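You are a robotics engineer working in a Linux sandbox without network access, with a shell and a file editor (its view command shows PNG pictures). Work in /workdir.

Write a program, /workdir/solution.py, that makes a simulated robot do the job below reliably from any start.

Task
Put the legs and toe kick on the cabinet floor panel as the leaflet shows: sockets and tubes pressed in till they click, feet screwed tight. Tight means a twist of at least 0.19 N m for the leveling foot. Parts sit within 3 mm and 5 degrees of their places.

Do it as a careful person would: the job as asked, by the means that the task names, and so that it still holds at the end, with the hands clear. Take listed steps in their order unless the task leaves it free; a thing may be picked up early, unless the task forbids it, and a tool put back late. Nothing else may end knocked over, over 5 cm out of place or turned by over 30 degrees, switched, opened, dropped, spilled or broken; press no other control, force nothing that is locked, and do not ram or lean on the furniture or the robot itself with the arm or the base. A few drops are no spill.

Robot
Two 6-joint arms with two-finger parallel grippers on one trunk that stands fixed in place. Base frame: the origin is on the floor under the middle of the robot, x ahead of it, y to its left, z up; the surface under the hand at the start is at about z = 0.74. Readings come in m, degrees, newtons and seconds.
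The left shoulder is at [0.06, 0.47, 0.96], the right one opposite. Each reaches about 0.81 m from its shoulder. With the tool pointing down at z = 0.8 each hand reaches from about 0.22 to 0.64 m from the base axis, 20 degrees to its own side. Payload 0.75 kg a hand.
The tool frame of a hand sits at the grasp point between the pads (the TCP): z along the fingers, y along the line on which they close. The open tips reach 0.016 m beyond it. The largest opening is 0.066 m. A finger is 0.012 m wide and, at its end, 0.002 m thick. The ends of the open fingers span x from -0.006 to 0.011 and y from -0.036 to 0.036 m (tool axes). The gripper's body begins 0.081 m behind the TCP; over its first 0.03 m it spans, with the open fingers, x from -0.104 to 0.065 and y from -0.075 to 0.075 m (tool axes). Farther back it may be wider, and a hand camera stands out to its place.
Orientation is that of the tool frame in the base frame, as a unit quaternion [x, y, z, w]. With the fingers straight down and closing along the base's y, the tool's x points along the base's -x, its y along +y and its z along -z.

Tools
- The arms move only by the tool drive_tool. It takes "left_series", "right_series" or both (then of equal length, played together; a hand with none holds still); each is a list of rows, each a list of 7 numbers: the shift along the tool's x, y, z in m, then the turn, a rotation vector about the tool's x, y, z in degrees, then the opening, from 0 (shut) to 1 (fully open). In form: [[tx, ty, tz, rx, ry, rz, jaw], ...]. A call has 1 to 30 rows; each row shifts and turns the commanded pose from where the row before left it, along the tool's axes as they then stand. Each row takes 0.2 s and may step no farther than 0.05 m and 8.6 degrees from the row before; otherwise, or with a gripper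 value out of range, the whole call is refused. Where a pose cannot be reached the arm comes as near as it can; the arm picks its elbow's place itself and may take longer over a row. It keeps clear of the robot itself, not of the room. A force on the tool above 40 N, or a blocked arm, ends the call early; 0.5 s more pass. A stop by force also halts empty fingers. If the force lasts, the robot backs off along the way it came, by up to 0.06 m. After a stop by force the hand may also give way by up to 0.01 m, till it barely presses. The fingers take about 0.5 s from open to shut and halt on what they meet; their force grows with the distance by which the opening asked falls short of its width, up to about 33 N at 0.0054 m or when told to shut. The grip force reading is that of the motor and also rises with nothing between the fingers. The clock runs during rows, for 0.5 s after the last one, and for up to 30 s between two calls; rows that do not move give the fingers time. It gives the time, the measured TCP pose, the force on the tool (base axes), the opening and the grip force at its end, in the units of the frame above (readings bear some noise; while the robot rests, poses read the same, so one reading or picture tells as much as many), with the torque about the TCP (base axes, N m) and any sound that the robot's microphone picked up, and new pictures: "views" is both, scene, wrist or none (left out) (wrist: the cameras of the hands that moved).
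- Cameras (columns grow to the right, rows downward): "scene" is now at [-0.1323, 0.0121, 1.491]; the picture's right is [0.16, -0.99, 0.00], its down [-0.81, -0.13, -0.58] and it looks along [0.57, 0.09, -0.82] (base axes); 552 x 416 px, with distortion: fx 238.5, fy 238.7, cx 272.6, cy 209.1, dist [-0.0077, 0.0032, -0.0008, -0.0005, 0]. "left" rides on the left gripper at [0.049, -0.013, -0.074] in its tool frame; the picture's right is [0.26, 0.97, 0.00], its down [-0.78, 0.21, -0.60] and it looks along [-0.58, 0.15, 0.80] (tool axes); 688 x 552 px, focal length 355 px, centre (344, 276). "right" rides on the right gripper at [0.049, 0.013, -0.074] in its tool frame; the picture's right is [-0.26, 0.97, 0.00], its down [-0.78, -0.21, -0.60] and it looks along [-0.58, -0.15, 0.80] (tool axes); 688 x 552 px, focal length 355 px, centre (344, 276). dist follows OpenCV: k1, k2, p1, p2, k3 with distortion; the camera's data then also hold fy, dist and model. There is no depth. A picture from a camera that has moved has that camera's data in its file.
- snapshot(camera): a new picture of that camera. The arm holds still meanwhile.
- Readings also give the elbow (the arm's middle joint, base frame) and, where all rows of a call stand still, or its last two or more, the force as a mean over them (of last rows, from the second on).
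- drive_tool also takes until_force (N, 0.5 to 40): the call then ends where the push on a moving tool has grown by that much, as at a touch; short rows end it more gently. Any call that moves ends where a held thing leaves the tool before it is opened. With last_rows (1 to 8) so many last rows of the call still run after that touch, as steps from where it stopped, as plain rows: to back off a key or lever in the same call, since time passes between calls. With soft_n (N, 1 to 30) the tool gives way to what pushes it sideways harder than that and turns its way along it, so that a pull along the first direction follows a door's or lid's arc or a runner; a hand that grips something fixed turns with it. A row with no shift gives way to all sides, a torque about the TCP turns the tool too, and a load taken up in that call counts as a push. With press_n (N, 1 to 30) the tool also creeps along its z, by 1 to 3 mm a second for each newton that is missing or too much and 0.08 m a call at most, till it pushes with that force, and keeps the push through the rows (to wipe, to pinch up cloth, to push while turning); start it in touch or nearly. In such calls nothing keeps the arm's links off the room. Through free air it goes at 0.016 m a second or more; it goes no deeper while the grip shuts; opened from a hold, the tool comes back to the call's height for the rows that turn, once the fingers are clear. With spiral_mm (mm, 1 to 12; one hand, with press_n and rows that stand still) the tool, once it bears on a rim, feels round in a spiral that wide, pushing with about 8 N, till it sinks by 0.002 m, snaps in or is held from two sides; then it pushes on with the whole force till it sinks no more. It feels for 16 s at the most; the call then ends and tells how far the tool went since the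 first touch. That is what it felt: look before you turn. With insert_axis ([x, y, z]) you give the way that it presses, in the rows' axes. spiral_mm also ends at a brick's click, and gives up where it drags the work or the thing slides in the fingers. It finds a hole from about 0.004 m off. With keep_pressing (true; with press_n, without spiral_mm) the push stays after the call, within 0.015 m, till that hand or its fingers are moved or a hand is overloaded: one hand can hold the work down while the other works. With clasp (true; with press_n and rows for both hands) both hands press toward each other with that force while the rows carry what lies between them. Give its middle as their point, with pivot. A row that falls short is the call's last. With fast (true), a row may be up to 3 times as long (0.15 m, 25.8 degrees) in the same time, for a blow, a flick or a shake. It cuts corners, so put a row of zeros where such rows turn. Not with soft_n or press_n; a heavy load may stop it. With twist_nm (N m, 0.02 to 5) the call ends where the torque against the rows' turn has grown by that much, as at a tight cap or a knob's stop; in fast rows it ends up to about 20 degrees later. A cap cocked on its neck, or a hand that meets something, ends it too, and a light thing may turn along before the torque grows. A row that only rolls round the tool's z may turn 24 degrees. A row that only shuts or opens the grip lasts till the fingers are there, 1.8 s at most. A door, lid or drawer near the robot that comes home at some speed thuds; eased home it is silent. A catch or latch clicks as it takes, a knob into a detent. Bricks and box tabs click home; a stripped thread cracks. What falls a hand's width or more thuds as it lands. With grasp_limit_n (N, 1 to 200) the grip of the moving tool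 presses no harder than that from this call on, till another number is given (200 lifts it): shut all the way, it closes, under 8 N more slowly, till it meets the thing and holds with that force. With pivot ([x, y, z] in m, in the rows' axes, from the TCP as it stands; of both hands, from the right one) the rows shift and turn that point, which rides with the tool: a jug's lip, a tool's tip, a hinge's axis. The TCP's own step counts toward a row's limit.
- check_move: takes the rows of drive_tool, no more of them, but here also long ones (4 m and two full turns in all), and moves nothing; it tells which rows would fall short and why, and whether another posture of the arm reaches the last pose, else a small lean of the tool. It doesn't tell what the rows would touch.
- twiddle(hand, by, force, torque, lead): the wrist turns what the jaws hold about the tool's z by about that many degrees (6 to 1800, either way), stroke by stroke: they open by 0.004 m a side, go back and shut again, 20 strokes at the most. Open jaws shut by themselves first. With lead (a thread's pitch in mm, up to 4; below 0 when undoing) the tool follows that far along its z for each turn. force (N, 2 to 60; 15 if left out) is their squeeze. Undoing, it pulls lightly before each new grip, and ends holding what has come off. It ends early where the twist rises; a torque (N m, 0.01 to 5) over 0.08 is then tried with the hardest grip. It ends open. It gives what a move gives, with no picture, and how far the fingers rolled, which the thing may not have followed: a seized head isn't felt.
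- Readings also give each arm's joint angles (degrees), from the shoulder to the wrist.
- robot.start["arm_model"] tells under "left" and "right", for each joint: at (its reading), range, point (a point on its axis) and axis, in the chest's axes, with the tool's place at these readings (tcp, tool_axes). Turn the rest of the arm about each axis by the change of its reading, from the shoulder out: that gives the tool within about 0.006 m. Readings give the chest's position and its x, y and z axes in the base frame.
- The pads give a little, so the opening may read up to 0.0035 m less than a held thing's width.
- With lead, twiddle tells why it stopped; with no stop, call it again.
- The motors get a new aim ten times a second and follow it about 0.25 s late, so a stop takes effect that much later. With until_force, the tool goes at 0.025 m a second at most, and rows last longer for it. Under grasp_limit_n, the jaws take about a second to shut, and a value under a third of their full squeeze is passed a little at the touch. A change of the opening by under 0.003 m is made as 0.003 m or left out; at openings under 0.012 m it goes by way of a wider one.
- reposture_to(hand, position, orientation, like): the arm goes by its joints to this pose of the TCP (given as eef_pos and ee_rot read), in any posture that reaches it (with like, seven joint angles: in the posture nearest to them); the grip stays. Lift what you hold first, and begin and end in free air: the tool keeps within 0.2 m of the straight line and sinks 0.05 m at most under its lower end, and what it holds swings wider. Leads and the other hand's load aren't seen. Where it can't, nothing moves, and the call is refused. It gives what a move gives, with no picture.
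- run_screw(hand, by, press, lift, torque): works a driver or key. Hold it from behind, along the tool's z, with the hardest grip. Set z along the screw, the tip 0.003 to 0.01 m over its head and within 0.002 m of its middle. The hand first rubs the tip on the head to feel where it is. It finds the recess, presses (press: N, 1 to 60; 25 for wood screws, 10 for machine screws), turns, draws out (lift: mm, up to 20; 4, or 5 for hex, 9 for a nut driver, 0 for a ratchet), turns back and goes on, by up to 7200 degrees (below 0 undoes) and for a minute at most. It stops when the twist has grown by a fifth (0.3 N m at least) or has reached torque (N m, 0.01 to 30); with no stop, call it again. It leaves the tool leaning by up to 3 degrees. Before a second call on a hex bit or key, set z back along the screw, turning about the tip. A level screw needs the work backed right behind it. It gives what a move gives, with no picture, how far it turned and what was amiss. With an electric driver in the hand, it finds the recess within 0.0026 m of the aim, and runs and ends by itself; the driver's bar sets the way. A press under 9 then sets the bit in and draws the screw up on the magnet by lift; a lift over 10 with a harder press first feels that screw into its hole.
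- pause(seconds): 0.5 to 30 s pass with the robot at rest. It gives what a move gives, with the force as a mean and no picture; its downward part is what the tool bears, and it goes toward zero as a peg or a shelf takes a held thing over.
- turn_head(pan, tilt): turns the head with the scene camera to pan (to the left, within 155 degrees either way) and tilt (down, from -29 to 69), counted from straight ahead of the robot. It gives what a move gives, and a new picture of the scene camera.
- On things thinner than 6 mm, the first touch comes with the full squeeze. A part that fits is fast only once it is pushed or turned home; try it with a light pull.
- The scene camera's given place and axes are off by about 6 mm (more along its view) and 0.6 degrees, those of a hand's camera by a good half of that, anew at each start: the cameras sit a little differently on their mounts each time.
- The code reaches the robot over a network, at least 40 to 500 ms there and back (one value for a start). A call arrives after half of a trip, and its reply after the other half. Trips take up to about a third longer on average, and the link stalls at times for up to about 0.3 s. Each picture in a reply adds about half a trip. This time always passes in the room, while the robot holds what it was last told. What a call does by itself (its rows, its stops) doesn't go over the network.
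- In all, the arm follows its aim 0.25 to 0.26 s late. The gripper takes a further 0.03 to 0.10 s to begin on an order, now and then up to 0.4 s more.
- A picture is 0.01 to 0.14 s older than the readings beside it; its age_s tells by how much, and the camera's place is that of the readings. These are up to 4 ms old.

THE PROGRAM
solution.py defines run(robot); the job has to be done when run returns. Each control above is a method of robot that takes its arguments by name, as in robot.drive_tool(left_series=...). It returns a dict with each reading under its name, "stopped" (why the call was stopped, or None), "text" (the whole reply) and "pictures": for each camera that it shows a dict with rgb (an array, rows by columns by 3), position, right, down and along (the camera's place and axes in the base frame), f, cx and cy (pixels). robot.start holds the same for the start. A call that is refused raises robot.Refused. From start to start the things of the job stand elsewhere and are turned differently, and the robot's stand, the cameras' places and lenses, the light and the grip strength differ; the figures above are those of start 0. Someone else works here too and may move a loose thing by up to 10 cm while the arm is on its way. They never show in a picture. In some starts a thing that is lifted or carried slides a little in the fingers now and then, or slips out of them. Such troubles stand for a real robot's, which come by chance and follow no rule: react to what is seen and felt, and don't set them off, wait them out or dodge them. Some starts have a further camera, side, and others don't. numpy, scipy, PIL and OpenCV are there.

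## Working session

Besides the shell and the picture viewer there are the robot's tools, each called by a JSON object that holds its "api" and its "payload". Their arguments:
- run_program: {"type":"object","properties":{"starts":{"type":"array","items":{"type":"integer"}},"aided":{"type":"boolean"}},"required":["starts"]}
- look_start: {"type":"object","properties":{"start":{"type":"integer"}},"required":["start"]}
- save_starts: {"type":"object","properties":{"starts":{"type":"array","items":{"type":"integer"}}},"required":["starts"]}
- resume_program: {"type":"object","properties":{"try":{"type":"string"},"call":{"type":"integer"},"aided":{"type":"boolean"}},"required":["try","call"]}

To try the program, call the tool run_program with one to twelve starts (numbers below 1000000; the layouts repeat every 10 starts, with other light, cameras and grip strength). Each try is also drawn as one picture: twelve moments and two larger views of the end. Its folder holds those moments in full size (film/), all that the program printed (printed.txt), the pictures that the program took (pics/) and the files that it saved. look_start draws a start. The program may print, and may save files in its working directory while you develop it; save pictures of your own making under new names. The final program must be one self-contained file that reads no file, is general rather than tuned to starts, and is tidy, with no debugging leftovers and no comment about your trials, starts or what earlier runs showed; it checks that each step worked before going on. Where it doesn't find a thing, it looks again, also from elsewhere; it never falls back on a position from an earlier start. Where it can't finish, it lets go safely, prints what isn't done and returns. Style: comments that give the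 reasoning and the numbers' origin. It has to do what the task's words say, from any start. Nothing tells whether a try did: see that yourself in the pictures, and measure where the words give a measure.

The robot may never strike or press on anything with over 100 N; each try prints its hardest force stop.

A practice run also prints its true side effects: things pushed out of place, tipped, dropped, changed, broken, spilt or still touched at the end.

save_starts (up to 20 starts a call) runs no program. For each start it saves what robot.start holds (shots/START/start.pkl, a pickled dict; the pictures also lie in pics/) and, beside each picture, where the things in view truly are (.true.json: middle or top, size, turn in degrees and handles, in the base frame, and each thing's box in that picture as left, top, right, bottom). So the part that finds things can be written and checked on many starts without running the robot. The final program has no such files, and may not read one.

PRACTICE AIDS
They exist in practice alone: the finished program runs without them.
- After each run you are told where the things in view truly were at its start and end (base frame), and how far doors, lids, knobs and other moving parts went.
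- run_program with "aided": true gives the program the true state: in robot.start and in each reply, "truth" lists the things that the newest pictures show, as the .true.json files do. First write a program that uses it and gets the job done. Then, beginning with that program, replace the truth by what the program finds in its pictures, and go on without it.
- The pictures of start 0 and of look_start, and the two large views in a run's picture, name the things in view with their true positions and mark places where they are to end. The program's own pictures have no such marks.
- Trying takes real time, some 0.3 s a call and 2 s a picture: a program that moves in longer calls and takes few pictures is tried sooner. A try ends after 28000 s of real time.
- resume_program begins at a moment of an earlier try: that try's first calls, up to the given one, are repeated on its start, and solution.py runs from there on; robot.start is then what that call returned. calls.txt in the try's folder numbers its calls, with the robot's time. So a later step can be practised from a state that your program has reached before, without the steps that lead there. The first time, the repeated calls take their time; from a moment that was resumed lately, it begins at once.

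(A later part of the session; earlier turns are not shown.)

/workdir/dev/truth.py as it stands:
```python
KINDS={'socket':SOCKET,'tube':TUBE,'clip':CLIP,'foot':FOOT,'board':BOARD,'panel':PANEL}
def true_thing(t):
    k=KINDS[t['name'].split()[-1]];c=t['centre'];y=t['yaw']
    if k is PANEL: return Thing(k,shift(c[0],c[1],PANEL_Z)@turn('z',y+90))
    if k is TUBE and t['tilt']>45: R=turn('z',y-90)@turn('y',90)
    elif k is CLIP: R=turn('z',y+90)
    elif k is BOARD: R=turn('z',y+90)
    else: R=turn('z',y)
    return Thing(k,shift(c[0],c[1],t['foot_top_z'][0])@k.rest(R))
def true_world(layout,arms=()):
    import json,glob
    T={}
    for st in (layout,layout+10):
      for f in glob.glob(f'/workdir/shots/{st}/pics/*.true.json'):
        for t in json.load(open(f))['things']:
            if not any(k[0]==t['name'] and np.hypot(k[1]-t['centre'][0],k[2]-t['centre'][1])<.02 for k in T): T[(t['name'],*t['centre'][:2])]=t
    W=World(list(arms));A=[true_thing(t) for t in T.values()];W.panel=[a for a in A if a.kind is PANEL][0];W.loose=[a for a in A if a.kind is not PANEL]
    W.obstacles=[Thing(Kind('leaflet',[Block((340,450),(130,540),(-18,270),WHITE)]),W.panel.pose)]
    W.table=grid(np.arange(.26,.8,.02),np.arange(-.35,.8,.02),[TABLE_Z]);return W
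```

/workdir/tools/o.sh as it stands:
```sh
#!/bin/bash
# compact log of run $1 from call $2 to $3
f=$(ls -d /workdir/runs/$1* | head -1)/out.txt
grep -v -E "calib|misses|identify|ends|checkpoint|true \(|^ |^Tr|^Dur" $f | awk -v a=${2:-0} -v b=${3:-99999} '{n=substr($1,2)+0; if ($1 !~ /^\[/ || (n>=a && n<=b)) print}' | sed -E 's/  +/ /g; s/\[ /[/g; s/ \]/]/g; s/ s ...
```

{"api": "run_program", "payload": {"starts": [100,101,102,103,104,105,106,107,108,109], "aided": true}}

```text
start 100: the program ran to its end; ended at 1537 s after 1015 calls; force stops 0; side effects: none; picture: runs/032_start100/film.png
truly, at the start (base frame, m): cabinet floor panel middle [0.362, 0.261, 0.749], turned -87.0 degrees; toe kick clip middle [0.56, 0.536, 0.757], turned 7.0 degrees; toe kick clip middle [0.522, 0.625, 0.757], turned 150.0 degrees; toe kick board middle [0.54, 0.238, 0.789], turned -92.0 degrees; leg socket middle [0.41, 0.617, 0.759], turned 141.0 degrees; leg tube middle [0.46, -0.125, 0.755], turned 24.0 degrees; leveling foot middle [0.285, -0.077, 0.757], turned -24.0 degrees; leg socket middle [0.479, 0.515, 0.759], turned -111.0 degrees; leg tube middle [0.378, -0.063, 0.755], turned 160.0 degrees; leveling foot middle [0.295, -0.194, 0.757], turned -67.0 degrees; leg socket middle [0.295, 0.515, 0.759], turned -70.0 degrees; leg tube middle [0.618, 0.068, 0.755], turned -102.0 degrees; leveling foot middle [0.67, 0.21, 0.757], turned 82.0 degrees; leg socket middle [0.299, 0.673, 0.759], turned -129.0 degrees; leg tube middle [0.628, -0.092, 0.755], turned 179.0 degrees; leveling foot middle [0.283, 0.008, 0.757], turned -122.0 degrees
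truly, at the end (base frame, m): cabinet floor panel middle [0.361, 0.261, 0.749], turned -88.0 degrees; toe kick board middle [0.252, 0.256, 0.807], turned -87.0 degrees; leg socket middle [0.449, 0.13, 0.766], turned 92.0 degrees; leg tube middle [0.437, 0.399, 0.806], turned -102.0 degrees; leveling foot middle [0.437, 0.399, 0.845], turned 24.0 degrees; leg tube middle [0.449, 0.13, 0.806], turned 123.0 degrees; leveling foot middle [0.301, 0.123, 0.845], turned 11.0 degrees; leg tube middle [0.301, 0.123, 0.806], turned -43.0 degrees; leveling foot middle [0.289, 0.393, 0.845], turned -126.0 degrees; leg socket middle [0.437, 0.399, 0.767], turned -178.0 degrees; leg tube middle [0.289, 0.393, 0.806], turned -104.0 degrees; leveling foot middle [0.449, 0.13, 0.845], turned -104.0 degrees
The legs and the toe kick are on.

start 101: the program ran to its end; ended at 2422 s after 1211 calls; force stops 0; side effects: none; picture: runs/032_start101/film.png
truly, at the start (base frame, m): cabinet floor panel middle [0.425, 0.2, 0.749], turned -90.0 degrees; toe kick clip middle [0.308, 0.465, 0.757], turned -108.0 degrees; toe kick clip middle [0.41, 0.454, 0.757], turned -57.0 degrees; toe kick board middle [0.642, 0.173, 0.789], turned -100.0 degrees; leg socket middle [0.445, 0.597, 0.759], turned 78.0 degrees; leg tube middle [0.324, -0.242, 0.755], turned -22.0 degrees; leveling foot middle [0.537, -0.167, 0.757], turned -157.0 degrees; leg socket middle [0.296, 0.552, 0.759], turned -86.0 degrees; leg tube middle [0.335, -0.078, 0.755], turned 76.0 degrees; leveling foot middle [0.407, -0.239, 0.757], turned 152.0 degrees; leg socket middle [0.56, 0.485, 0.759], turned 61.0 degrees; leg tube middle [0.425, -0.141, 0.755], turned -95.0 degrees; leveling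 foot middle [0.533, -0.077, 0.757], turned 31.0 degrees; leg socket middle [0.325, 0.688, 0.759], turned 153.0 degrees; leg tube middle [0.57, -0.279, 0.755], turned -113.0 degrees; leveling foot middle [0.639, -0.138, 0.757], turned -89.0 degrees
truly, at the end (base frame, m): cabinet floor panel middle [0.417, 0.199, 0.749], turned -89.0 degrees; toe kick board middle [0.31, 0.198, 0.807], turned -89.0 degrees; leg tube middle [0.349, 0.333, 0.806], turned -149.0 degrees; leveling foot middle [0.501, 0.066, 0.845], turned 158.0 degrees; leg tube middle [0.497, 0.336, 0.806], turned -146.0 degrees; leveling foot middle [0.497, 0.336, 0.845], turned -132.0 degrees; leg socket middle [0.501, 0.066, 0.766], turned 1.0 degrees; leg tube middle [0.353, 0.063, 0.806], turned -164.0 degrees; leveling foot middle [0.353, 0.063, 0.845], turned 46.0 degrees; leg socket middle [0.497, 0.336, 0.766], turned 91.0 degrees; leg tube middle [0.501, 0.066, 0.806], turned 120.0 degrees; leveling foot middle [0.349, 0.333, 0.845], turned 30.0 degrees
The legs and the toe kick are on.

start 102: the program ran to its end; ended at 2395 s after 1410 calls; force stops 0; side effects: none; picture: runs/032_start102/film.png
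truly, at the start (base frame, m): cabinet floor panel middle [0.416, 0.133, 0.749], turned -92.0 degrees; toe kick clip middle [0.385, 0.479, 0.757], turned -2.0 degrees; toe kick clip middle [0.434, 0.601, 0.757], turned -79.0 degrees; toe kick board middle [0.613, 0.223, 0.789], turned -84.0 degrees; leg socket middle [0.322, 0.388, 0.759], turned -13.0 degrees; leg tube middle [0.675, -0.247, 0.755], turned -21.0 degrees; leveling foot middle [0.412, -0.125, 0.757], turned -76.0 degrees; leg socket middle [0.299, 0.483, 0.759], turned 61.0 degrees; leg tube middle [0.599, -0.349, 0.755], turned -107.0 degrees; leveling foot middle [0.634, -0.142, 0.757], turned 113.0 degrees; leg socket middle [0.477, 0.469, 0.759], turned 83.0 degrees; leg tube middle [0.636, -0.047, 0.755], turned -104.0 degrees; leveling foot middle [0.545, -0.162, 0.757], turned -128.0 degrees; leg socket middle [0.561, 0.485, 0.759], turned 168.0 degrees; leg tube middle [0.467, -0.268, 0.755], turned 58.0 degrees; leveling foot middle [0.311, -0.202, 0.757], turned -27.0 degrees
truly, at the end (base frame, m): cabinet floor panel middle [0.41, 0.131, 0.749], turned -93.0 degrees; toe kick board middle [0.301, 0.138, 0.807], turned -93.0 degrees; leg tube middle [0.337, -0.001, 0.806], turned 101.0 degrees; leveling foot middle [0.337, -0.001, 0.845], turned -51.0 degrees; leg tube middle [0.485, -0.009, 0.806], turned 177.0 degrees; leveling foot middle [0.351, 0.269, 0.845], turned 139.0 degrees; leg socket middle [0.499, 0.261, 0.766], turned 87.0 degrees; leg tube middle [0.351, 0.269, 0.806], turned 64.0 degrees; leveling foot middle [0.485, -0.009, 0.845], turned -117.0 degrees; leg socket middle [0.485, -0.009, 0.766], turned 177.0 degrees; leg tube middle [0.499, 0.261, 0.806], turned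 -138.0 degrees; leveling foot middle [0.499, 0.261, 0.845], turned -16.0 degrees
While fitting the tube at the front left: the tube is not where it was
The legs and the toe kick are on.

start 103: the program ran to its end; ended at 1909 s after 1101 calls; force stops 0; side effects: none; picture: runs/032_start103/film.png
truly, at the start (base frame, m): cabinet floor panel middle [0.406, 0.228, 0.749], turned -91.0 degrees; toe kick clip middle [0.587, 0.629, 0.757], turned -155.0 degrees; toe kick clip middle [0.587, 0.463, 0.757], turned -3.0 degrees; toe kick board middle [0.636, 0.148, 0.789], turned -98.0 degrees; leg socket middle [0.333, 0.523, 0.759], turned -90.0 degrees; leg tube middle [0.387, -0.009, 0.755], turned 85.0 degrees; leveling foot middle [0.534, -0.025, 0.757], turned 161.0 degrees; leg socket middle [0.293, 0.652, 0.759], turned -78.0 degrees; leg tube middle [0.312, -0.285, 0.755], turned 59.0 degrees; leveling foot middle [0.352, -0.11, 0.757], turned -99.0 degrees; leg socket middle [0.429, 0.504, 0.759], turned -153.0 degrees; leg tube middle [0.466, -0.126, 0.755], turned -178.0 degrees; leveling foot middle [0.623, -0.119, 0.757], turned -153.0 degrees; leg socket middle [0.42, 0.593, 0.759], turned -107.0 degrees; leg tube middle [0.445, -0.251, 0.755], turned 69.0 degrees; leveling foot middle [0.614, -0.238, 0.757], turned 110.0 degrees
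truly, at the end (base frame, m): cabinet floor panel middle [0.401, 0.229, 0.749], turned -91.0 degrees; toe kick board middle [0.293, 0.23, 0.807], turned -91.0 degrees; leg tube middle [0.338, 0.366, 0.806], turned -136.0 degrees; leveling foot middle [0.332, 0.096, 0.845], turned -165.0 degrees; leg tube middle [0.48, 0.093, 0.806], turned 164.0 degrees; leveling foot middle [0.48, 0.093, 0.845], turned -85.0 degrees; leg socket middle [0.486, 0.362, 0.766], turned 179.0 degrees; leg tube middle [0.332, 0.096, 0.806], turned 163.0 degrees; leveling foot middle [0.338, 0.366, 0.845], turned -33.0 degrees; leg socket middle [0.48, 0.093, 0.766], turned 179.0 degrees; leg tube middle [0.486, 0.362, 0.806], turned -167.0 degrees; leveling foot middle [0.486, 0.362, 0.845], turned 170.0 degrees
While fitting the socket at the front left: the socket is not where it was
The legs and the toe kick are on.

start 104: the program ran to its end; ended at 2159 s after 1282 calls; force stops 0; side effects: none; picture: runs/032_start104/film.png
truly, at the start (base frame, m): cabinet floor panel middle [0.419, 0.224, 0.749], turned -91.0 degrees; toe kick clip middle [0.584, 0.487, 0.757], turned 70.0 degrees; toe kick clip middle [0.476, 0.654, 0.757], turned -71.0 degrees; toe kick board middle [0.659, 0.174, 0.789], turned 88.0 degrees; leg socket middle [0.294, 0.499, 0.759], turned 173.0 degrees; leg tube middle [0.317, -0.077, 0.755], turned 1.0 degrees; leveling foot middle [0.438, -0.028, 0.757], turned 90.0 degrees; leg socket middle [0.385, 0.468, 0.759], turned 170.0 degrees; leg tube middle [0.567, -0.157, 0.755], turned 52.0 degrees; leveling foot middle [0.375, -0.191, 0.757], turned -173.0 degrees; leg socket middle [0.492, 0.5, 0.759], turned 173.0 degrees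; leg tube middle [0.398, -0.106, 0.755], turned 71.0 degrees; leveling foot middle [0.574, -0.244, 0.757], turned -3.0 degrees; leg socket middle [0.367, 0.686, 0.759], turned 164.0 degrees; leg tube middle [0.391, -0.293, 0.755], turned -84.0 degrees; leveling foot middle [0.673, -0.181, 0.757], turned 78.0 degrees
truly, at the end (base frame, m): cabinet floor panel middle [0.415, 0.226, 0.749], turned -92.0 degrees; toe kick clip middle [0.337, 0.093, 0.803], turned -91.0 degrees; toe kick board middle [0.307, 0.227, 0.807], turned -92.0 degrees; leg tube middle [0.502, 0.358, 0.806], turned 178.0 degrees; leveling foot middle [0.492, 0.089, 0.846], turned 87.0 degrees; leg socket middle [0.502, 0.358, 0.766], turned 178.0 degrees; leg tube middle [0.354, 0.363, 0.806], turned -137.0 degrees; leveling foot middle [0.502, 0.358, 0.845], turned -130.0 degrees; leg socket middle [0.492, 0.088, 0.767], turned 178.0 degrees; leg tube middle [0.492, 0.088, 0.806], turned 118.0 degrees; leveling foot middle [0.344, 0.093, 0.845], turned 32.0 degrees; leg socket middle [0.344, 0.093, 0.766], turned 88.0 degrees; leg tube middle [0.344, 0.093, 0.806], turned -47.0 degrees; leveling foot middle [0.354, 0.363, 0.846], turned -164.0 degrees
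While fitting the socket at the rear right: the socket is not where it was
The legs and the toe kick are on.

start 105: the program ran to its end; ended at 2161 s after 1301 calls; force stops 0; side effects: none; picture: runs/032_start105/film.png
truly, at the start (base frame, m): cabinet floor panel middle [0.425, 0.1, 0.749], turned -90.0 degrees; toe kick clip middle [0.679, 0.095, 0.757], turned 115.0 degrees; toe kick clip middle [0.505, 0.495, 0.757], turned -78.0 degrees; toe kick board middle [0.601, 0.1, 0.789], turned -90.0 degrees; leg socket middle [0.406, 0.459, 0.759], turned -68.0 degrees; leg tube middle [0.462, -0.247, 0.755], turned -152.0 degrees; leveling foot middle [0.553, -0.201, 0.757], turned -149.0 degrees; leg socket middle [0.328, 0.37, 0.759], turned -160.0 degrees; leg tube middle [0.351, -0.124, 0.755], turned 80.0 degrees; leveling foot middle [0.656, -0.146, 0.757], turned -42.0 degrees; leg socket middle [0.393, 0.608, 0.759], turned 96.0 degrees; leg tube middle [0.355, -0.179, 0.755], turned -111.0 degrees; leveling foot middle [0.331, -0.25, 0.757], turned -71.0 degrees; leg socket middle [0.538, 0.415, 0.759], turned 1.0 degrees; leg tube middle [0.351, -0.337, 0.755], turned 103.0 degrees; leveling foot middle [0.513, -0.375, 0.757], turned 39.0 degrees
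truly, at the end (base frame, m): cabinet floor panel middle [0.418, 0.097, 0.749], turned -91.0 degrees; toe kick clip middle [0.343, -0.036, 0.803], turned -91.0 degrees; toe kick board middle [0.311, 0.099, 0.807], turned -90.0 degrees; leg socket middle [0.502, 0.231, 0.766], turned -91.0 degrees; leg tube middle [0.498, -0.039, 0.806], turned 180.0 degrees; leveling foot middle [0.498, -0.039, 0.845], turned -150.0 degrees; leg tube middle [0.35, -0.037, 0.806], turned -30.0 degrees; leveling foot middle [0.354, 0.233, 0.845], turned -29.0 degrees; leg tube middle [0.354, 0.233, 0.806], turned 119.0 degrees; leveling foot middle [0.35, -0.037, 0.845], turned -61.0 degrees; leg socket middle [0.498, -0.039, 0.767], turned -91.0 degrees; leg tube middle [0.502, 0.231, 0.806], turned -164.0 degrees; leveling foot middle [0.502, 0.231, 0.845], turned 82.0 degrees
The legs and the toe kick are on.

start 106: the program ran to its end; ended at 2114 s after 1298 calls; force stops 0; side effects: none; picture: runs/032_start106/film.png
truly, at the start (base frame, m): cabinet floor panel middle [0.421, 0.152, 0.749], turned -90.0 degrees; toe kick clip middle [0.557, 0.438, 0.757], turned -74.0 degrees; toe kick clip middle [0.505, 0.579, 0.757], turned 149.0 degrees; toe kick board middle [0.651, 0.099, 0.789], turned 105.0 degrees; leg socket middle [0.333, 0.639, 0.759], turned -50.0 degrees; leg tube middle [0.531, -0.299, 0.755], turned -68.0 degrees; leveling foot middle [0.519, -0.093, 0.757], turned 87.0 degrees; leg socket middle [0.314, 0.436, 0.759], turned -130.0 degrees; leg tube middle [0.38, -0.198, 0.755], turned 87.0 degrees; leveling foot middle [0.405, -0.103, 0.757], turned 130.0 degrees; leg socket middle [0.443, 0.417, 0.759], turned -60.0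 degrees; leg tube middle [0.333, -0.282, 0.755], turned 124.0 degrees; leveling foot middle [0.579, -0.177, 0.757], turned 161.0 degrees; leg socket middle [0.413, 0.536, 0.759], turned -50.0 degrees; leg tube middle [0.409, -0.282, 0.755], turned -41.0 degrees; leveling foot middle [0.48, -0.218, 0.757], turned -121.0 degrees
truly, at the end (base frame, m): cabinet floor panel middle [0.415, 0.154, 0.749], turned -90.0 degrees; toe kick board middle [0.306, 0.154, 0.807], turned -90.0 degrees; leg socket middle [0.497, 0.289, 0.766], turned -90.0 degrees; leg tube middle [0.497, 0.289, 0.806], turned 150.0 degrees; leveling foot middle [0.349, 0.289, 0.845], turned 103.0 degrees; leg socket middle [0.349, 0.289, 0.766], turned -180.0 degrees; leg tube middle [0.497, 0.019, 0.806], turned -104.0 degrees; leveling foot middle [0.497, 0.289, 0.845], turned -95.0 degrees; leg socket middle [0.497, 0.019, 0.766], turned 0.0 degrees; leg tube middle [0.349, 0.019, 0.806], turned -136.0 degrees; leveling foot middle [0.497, 0.019, 0.845], turned -169.0 degrees; leg tube middle [0.349, 0.289, 0.806], turned -165.0 degrees; leveling foot middle [0.349, 0.019, 0.845], turned -89.0 degrees
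While fitting the tube at the front right: the tube is not where it was
The legs and the toe kick are on.

start 107: the program ran to its end; ended at 2102 s after 1145 calls; force stops 0; side effects: none; picture: runs/032_start107/film.png
truly, at the start (base frame, m): cabinet floor panel middle [0.425, 0.2, 0.749], turned -90.0 degrees; toe kick clip middle [0.61, 0.52, 0.757], turned 58.0 degrees; toe kick clip middle [0.516, 0.547, 0.757], turned 170.0 degrees; toe kick board middle [0.691, 0.175, 0.789], turned -88.0 degrees; leg socket middle [0.329, 0.517, 0.759], turned -111.0 degrees; leg tube middle [0.389, -0.041, 0.755], turned 137.0 degrees; leveling foot middle [0.5, -0.036, 0.757], turned 89.0 degrees; leg socket middle [0.419, 0.536, 0.759], turned 160.0 degrees; leg tube middle [0.521, -0.127, 0.755], turned 158.0 degrees; leveling foot middle [0.366, -0.238, 0.757], turned -143.0 degrees; leg socket middle [0.658, 0.601, 0.759], turned 92.0 degrees; leg tube middle [0.62, 0.054, 0.755], turned -120.0 degrees; leveling foot middle [0.493, -0.291, 0.757], turned -84.0 degrees; leg socket middle [0.455, 0.656, 0.759], turned 33.0 degrees; leg tube middle [0.334, -0.148, 0.755], turned 131.0 degrees; leveling foot middle [0.669, -0.175, 0.757], turned 119.0 degrees
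truly, at the end (base frame, m): cabinet floor panel middle [0.423, 0.2, 0.749], turned -90.0 degrees; toe kick board middle [0.314, 0.2, 0.807], turned -90.0 degrees; leg tube middle [0.357, 0.065, 0.806], turned -37.0 degrees; leveling foot middle [0.505, 0.065, 0.845], turned 45.0 degrees; leg tube middle [0.357, 0.335, 0.806], turned -149.0 degrees; leveling foot middle [0.357, 0.065, 0.845], turned -151.0 degrees; leg socket middle [0.505, 0.065, 0.766], turned 0.0 degrees; leg tube middle [0.505, 0.065, 0.806], turned 152.0 degrees; leveling foot middle [0.505, 0.335, 0.845], turned -29.0 degrees; leg socket middle [0.505, 0.335, 0.766], turned 0.0 degrees; leg tube middle [0.505, 0.335, 0.806], turned -150.0 degrees; leveling foot middle [0.357, 0.335, 0.845], turned -99.0 degrees
While fitting the tube at the rear right: the tube is not where it was
The legs and the toe kick are on.

start 108: the program ran to its end; ended at 643 s after 371 calls; force stops 0; side effects: none; picture: runs/032_start108/film.png
truly, at the start (base frame, m): cabinet floor panel middle [0.356, 0.166, 0.749], turned -92.0 degrees; toe kick clip middle [0.516, 0.488, 0.757], turned 120.0 degrees; toe kick clip middle [0.254, 0.49, 0.757], turned 86.0 degrees; toe kick board middle [0.54, 0.154, 0.789], turned -89.0 degrees; leg socket middle [0.312, 0.412, 0.759], turned -110.0 degrees; leg tube middle [0.576, -0.173, 0.755], turned -143.0 degrees; leveling foot middle [0.459, -0.167, 0.757], turned -66.0 degrees; leg socket middle [0.359, 0.526, 0.759], turned 109.0 degrees; leg tube middle [0.449, -0.072, 0.755], turned -107.0 degrees; leveling foot middle [0.285, -0.135, 0.757], turned 11.0 degrees; leg socket middle [0.407, 0.412, 0.759], turned 111.0 degrees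; leg tube middle [0.664, 0.066, 0.755], turned 133.0 degrees; leveling foot middle [0.3, -0.298, 0.757], turned -117.0 degrees; leg socket middle [0.487, 0.572, 0.759], turned 107.0 degrees; leg tube middle [0.515, -0.268, 0.755], turned 96.0 degrees; leveling foot middle [0.51, -0.34, 0.757], turned 158.0 degrees
truly, at the end (base frame, m): cabinet floor panel middle [0.355, 0.167, 0.749], turned -92.0 degrees; toe kick clip middle [0.516, 0.488, 0.757], turned 120.0 degrees; toe kick clip middle [0.254, 0.49, 0.757], turned 86.0 degrees; toe kick board middle [0.429, 0.694, 0.789], turned -30.0 degrees; leg socket middle [0.295, 0.304, 0.767], turned -92.0 degrees; leg tube middle [0.284, 0.034, 0.806], turned -92.0 degrees; leveling foot middle [0.459, -0.167, 0.757], turned -66.0 degrees; leg socket middle [0.284, 0.034, 0.766], turned -2.0 degrees; leg tube middle [0.432, 0.027, 0.806], turned -167.0 degrees; leveling foot middle [0.285, -0.135, 0.757], turned 11.0 degrees; leg socket middle [0.443, 0.298, 0.766], turned 88.0 degrees; leg tube middle [0.635, 0.085, 0.756], turned 137.0 degrees; leveling foot middle [0.3, -0.298, 0.757], turned -117.0 degrees; leg socket middle [0.432, 0.028, 0.767], turned 88.0 degrees; leg tube middle [0.443, 0.298, 0.806], turned -33.0 degrees; leveling foot middle [0.51, -0.34, 0.757], turned 158.0 degrees
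While fitting the tube at the front left: no hand can bring the tube at the front left
While fitting the tube at the front left: no hand can bring the tube at the front left
While fitting the tube at the front left: no hand can bring the tube at the front left
While fitting the tube at the front left: no hand can bring the tube at the front left
While fitting the tube at the front left: no hand can bring the tube at the front left
While fitting the tube at the front left: no hand can bring the tube at the front left
While fitting the tube at the front left: no hand can bring the tube at the front left
While fitting the tube at the front left: no hand can bring the tube at the front left
While fitting the tube at the front left: no hand can bring the tube at the front left
While fitting the tube at the front left: no hand can bring the tube at the front left
While fitting the tube at the front left: no hand can bring the tube at the front left
While fitting the tube at the front left: no hand can bring the tube at the front left
While fitting the tube at the front left: no hand can bring the tube at the front left
While fitting the tube at the front left: no hand can bring the tube at the front left
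CRASH                   ^^^^^^^^^^^^^^^^^^^^^^^^^^^^^^^^^^^^^^^
RuntimeError: too many troubles

start 109: the program ran to its end; ended at 1657 s after 980 calls; force stops 0; side effects: none; picture: runs/032_start109/film.png
truly, at the start (base frame, m): cabinet floor panel middle [0.357, 0.359, 0.749], turned -89.0 degrees; toe kick clip middle [0.568, 0.667, 0.757], turned 0.0 degrees; toe kick clip middle [0.373, 0.682, 0.757], turned -22.0 degrees; toe kick board middle [0.53, 0.251, 0.789], turned -90.0 degrees; leg socket middle [0.469, 0.697, 0.759], turned -83.0 degrees; leg tube middle [0.324, 0.039, 0.755], turned 46.0 degrees; leveling foot middle [0.445, -0.067, 0.757], turned 15.0 degrees; leg socket middle [0.257, 0.727, 0.759], turned -57.0 degrees; leg tube middle [0.669, 0.045, 0.755], turned 80.0 degrees; leveling foot middle [0.627, 0.126, 0.757], turned 165.0 degrees; leg socket middle [0.433, 0.799, 0.759], turned 70.0 degrees; leg tube middle [0.576, -0.033, 0.755], turned -91.0 degrees; leveling foot middle [0.644, 0.329, 0.757], turned -57.0 degrees; leg socket middle [0.483, 0.615, 0.759], turned 85.0 degrees; leg tube middle [0.43, 0.107, 0.755], turned -101.0 degrees; leveling foot middle [0.56, -0.136, 0.757], turned 1.0 degrees
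truly, at the end (base frame, m): cabinet floor panel middle [0.352, 0.36, 0.749], turned -89.0 degrees; toe kick clip middle [0.28, 0.224, 0.803], turned -89.0 degrees; toe kick clip middle [0.276, 0.494, 0.803], turned -89.0 degrees; toe kick board middle [0.244, 0.359, 0.807], turned -89.0 degrees; leg socket middle [0.432, 0.496, 0.766], turned -89.0 degrees; leg tube middle [0.432, 0.496, 0.806], turned 165.0 degrees; leveling foot middle [0.432, 0.496, 0.845], turned -120.0 degrees; leg tube middle [0.284, 0.494, 0.806], turned -29.0 degrees; leveling foot middle [0.288, 0.224, 0.845], turned -13.0 degrees; leg socket middle [0.436, 0.226, 0.766], turned 1.0 degrees; leg tube middle [0.288, 0.224, 0.806], turned -149.0 degrees; leveling foot middle [0.436, 0.226, 0.845], turned -71.0 degrees; leg tube middle [0.436, 0.226, 0.806], turned 152.0 degrees; leveling foot middle [0.284, 0.494, 0.845], turned 92.0 degrees
While fitting the tube at the rear right: the tube lies the other way round
While fitting the tube at the front left: the tube has slipped
While fitting the board: the board is not where it was
The legs and the toe kick are on.
```

```bash
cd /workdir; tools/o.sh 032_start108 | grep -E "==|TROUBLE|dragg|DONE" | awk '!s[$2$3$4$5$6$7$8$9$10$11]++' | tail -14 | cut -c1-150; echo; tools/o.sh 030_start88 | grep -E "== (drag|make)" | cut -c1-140
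```

```text
[318 590s] TROUBLE no hand can bring the tube at the front left
[323 600s] TROUBLE no hand can bring the tube at the front left
[327 603s] TROUBLE no hand can bring the tube at the front left
[331 606s] TROUBLE no hand can bring the tube at the front left
[335 610s] TROUBLE no hand can bring the tube at the front left
[339 614s] TROUBLE no hand can bring the tube at the front left
[343 617s] TROUBLE no hand can bring the tube at the front left
[347 621s] TROUBLE no hand can bring the tube at the front left
[351 624s] TROUBLE no hand can bring the tube at the front left
[355 628s] TROUBLE no hand can bring the tube at the front left
[359 632s] TROUBLE no hand can bring the tube at the front left
[363 635s] TROUBLE no hand can bring the tube at the front left
[367 639s] TROUBLE no hand can bring the tube at the front left
[371 642s] TROUBLE no hand can bring the tube at the front left

[165 389s] == make way board left 5.2 -5 [420. 688. 740. 0. 0. 60.]
[181 424s] == drag tube left 9.2 11.0 [-35. 66. 48. -20. 23. -59.] [-10.6 10.6 14. 35.2 84.9 -35.2]
```

```bash
cd /workdir && ls && wc -l src/*.py && cat tools/rp.py
```

```text
__pycache__
dev
pics
runs
shots
solution.py
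src
start0
tools
v
    12 src/00_head.py
   204 src/10_geometry.py
   140 src/20_shapes.py
    26 src/25_parts.py
   220 src/30_vision.py
   243 src/40_arm.py
   155 src/50_world.py
   235 src/60_find.py
   340 src/70_plan.py
   179 src/75_rig.py
   200 src/80_hand.py
   568 src/85_job.py
     6 src/90_run.py
  2528 total
# replay helpers: J=state(run,call); v=view(J,n)
exec(open('/workdir/tools/lib.py').read())
exec(open('/workdir/dev/truth.py').read())
_w=open('/workdir/dev/wrap.py').read();exec(_w[_w.index('def _enc'):_w.index('def checkpoint')])
def mm(T): return (to_step(T)*[1000,1000,1000,1,1,1]).round(1)
_L={}
def log(run):
    if run not in _L: _L[run]={r['N']:(n,k,r) for n,k,r in load(run)}
    return _L[run]
class Fake:
    Refused=KeyError
    def __init__(s,run): s.L=log(run);s.start=s.L[min(s.L)][2];s.n=0
    def snapshot(s,camera): r=s.L[s.n][2];return dict(r,pictures={camera:pic(r,camera)})
def goto(J,n):
    R=J.link.robot;R.n=n
    for k in sorted(R.L):
        if k<=n: J.link.readings.update({a:b for a,b in R.L[k][2].items() if a!='pictures'})
def state(run,n):
    d=sorted(glob.glob(f'/workdir/runs/{run}*'))[0];f=[x for x in sorted(glob.glob(d+'/state*.pk')) if int(x[-7:-3])<=n][-1]
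    J=_dec(pickle.load(open(f,'rb')),Link(Fake(run)));J.world.arms=J.arms;J.errors=(Trouble,KeyError);goto(J,n)
    if not hasattr(J.world,'stand'): J.world.stand=World(J.arms).stand;J.world.head=J.head
    J.__dict__.setdefault('threaded',False)
    for a in J.arms: a.shunned=getattr(a,'shunned',[])
    return J
def view(J,n):
    goto(J,n);c=J.link.robot.L[n][1]['camera'];return J.arms[c=='right'].look()
def truths(run,n):
    t=log(run)[n][2].get('truth',[]);return t['things'] if isinstance(t,dict) else t
class Stop(BaseException): pass
class Tape(Fake):
    def __getattr__(s,name):
        def f(**k):
            if s.n+1 not in s.L or s.n>=s.until: raise Stop('end')
            nm,kk,r=s.L[s.n+1]
            if nm!=name or (name=='snapshot' and kk!=k): raise Stop(f'diverged at {s.n+1}: {nm} {name}')
            s.n+=1;return dict(r,pictures={c:pic(r,c) for c in r.get('pictures',{})})
        return f
    snapshot=property(lambda s:s.__getattr__('snapshot'))
def replay(run,n,until=99999,before=None):
    """from the last checkpoint <= n, the present code runs on the logged replies; returns J and the locals of the frames at the trouble"""
    d=sorted(glob.glob(f'/workdir/runs/{run}*'))[0];n0=[int(x[-7:-3]) for x in sorted(glob.glob(d+'/state*.pk')) if int(x[-7:-3])<=n][-1]
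    J=state(run,n0);R=Tape(run);R.n=n0;R.until=until;J.link.robot=R
    if before: before(J)
    try:
        while True:
            seat=SEATS[J.done]
            if J.advance(seat):
                if seat.kind is not CLIP: J.world.fitted[-1]=replace(seat)
                J.done+=1
    except (Trouble,Stop) as e:
        tb=e.__traceback__;F={}
        while tb: F[tb.tb_frame.f_code.co_name]=tb.tb_frame.f_locals;tb=tb.tb_next
        print('ended at',R.n,repr(e),list(F)[1:]);return J,F
def checkpoint(J): pass
```

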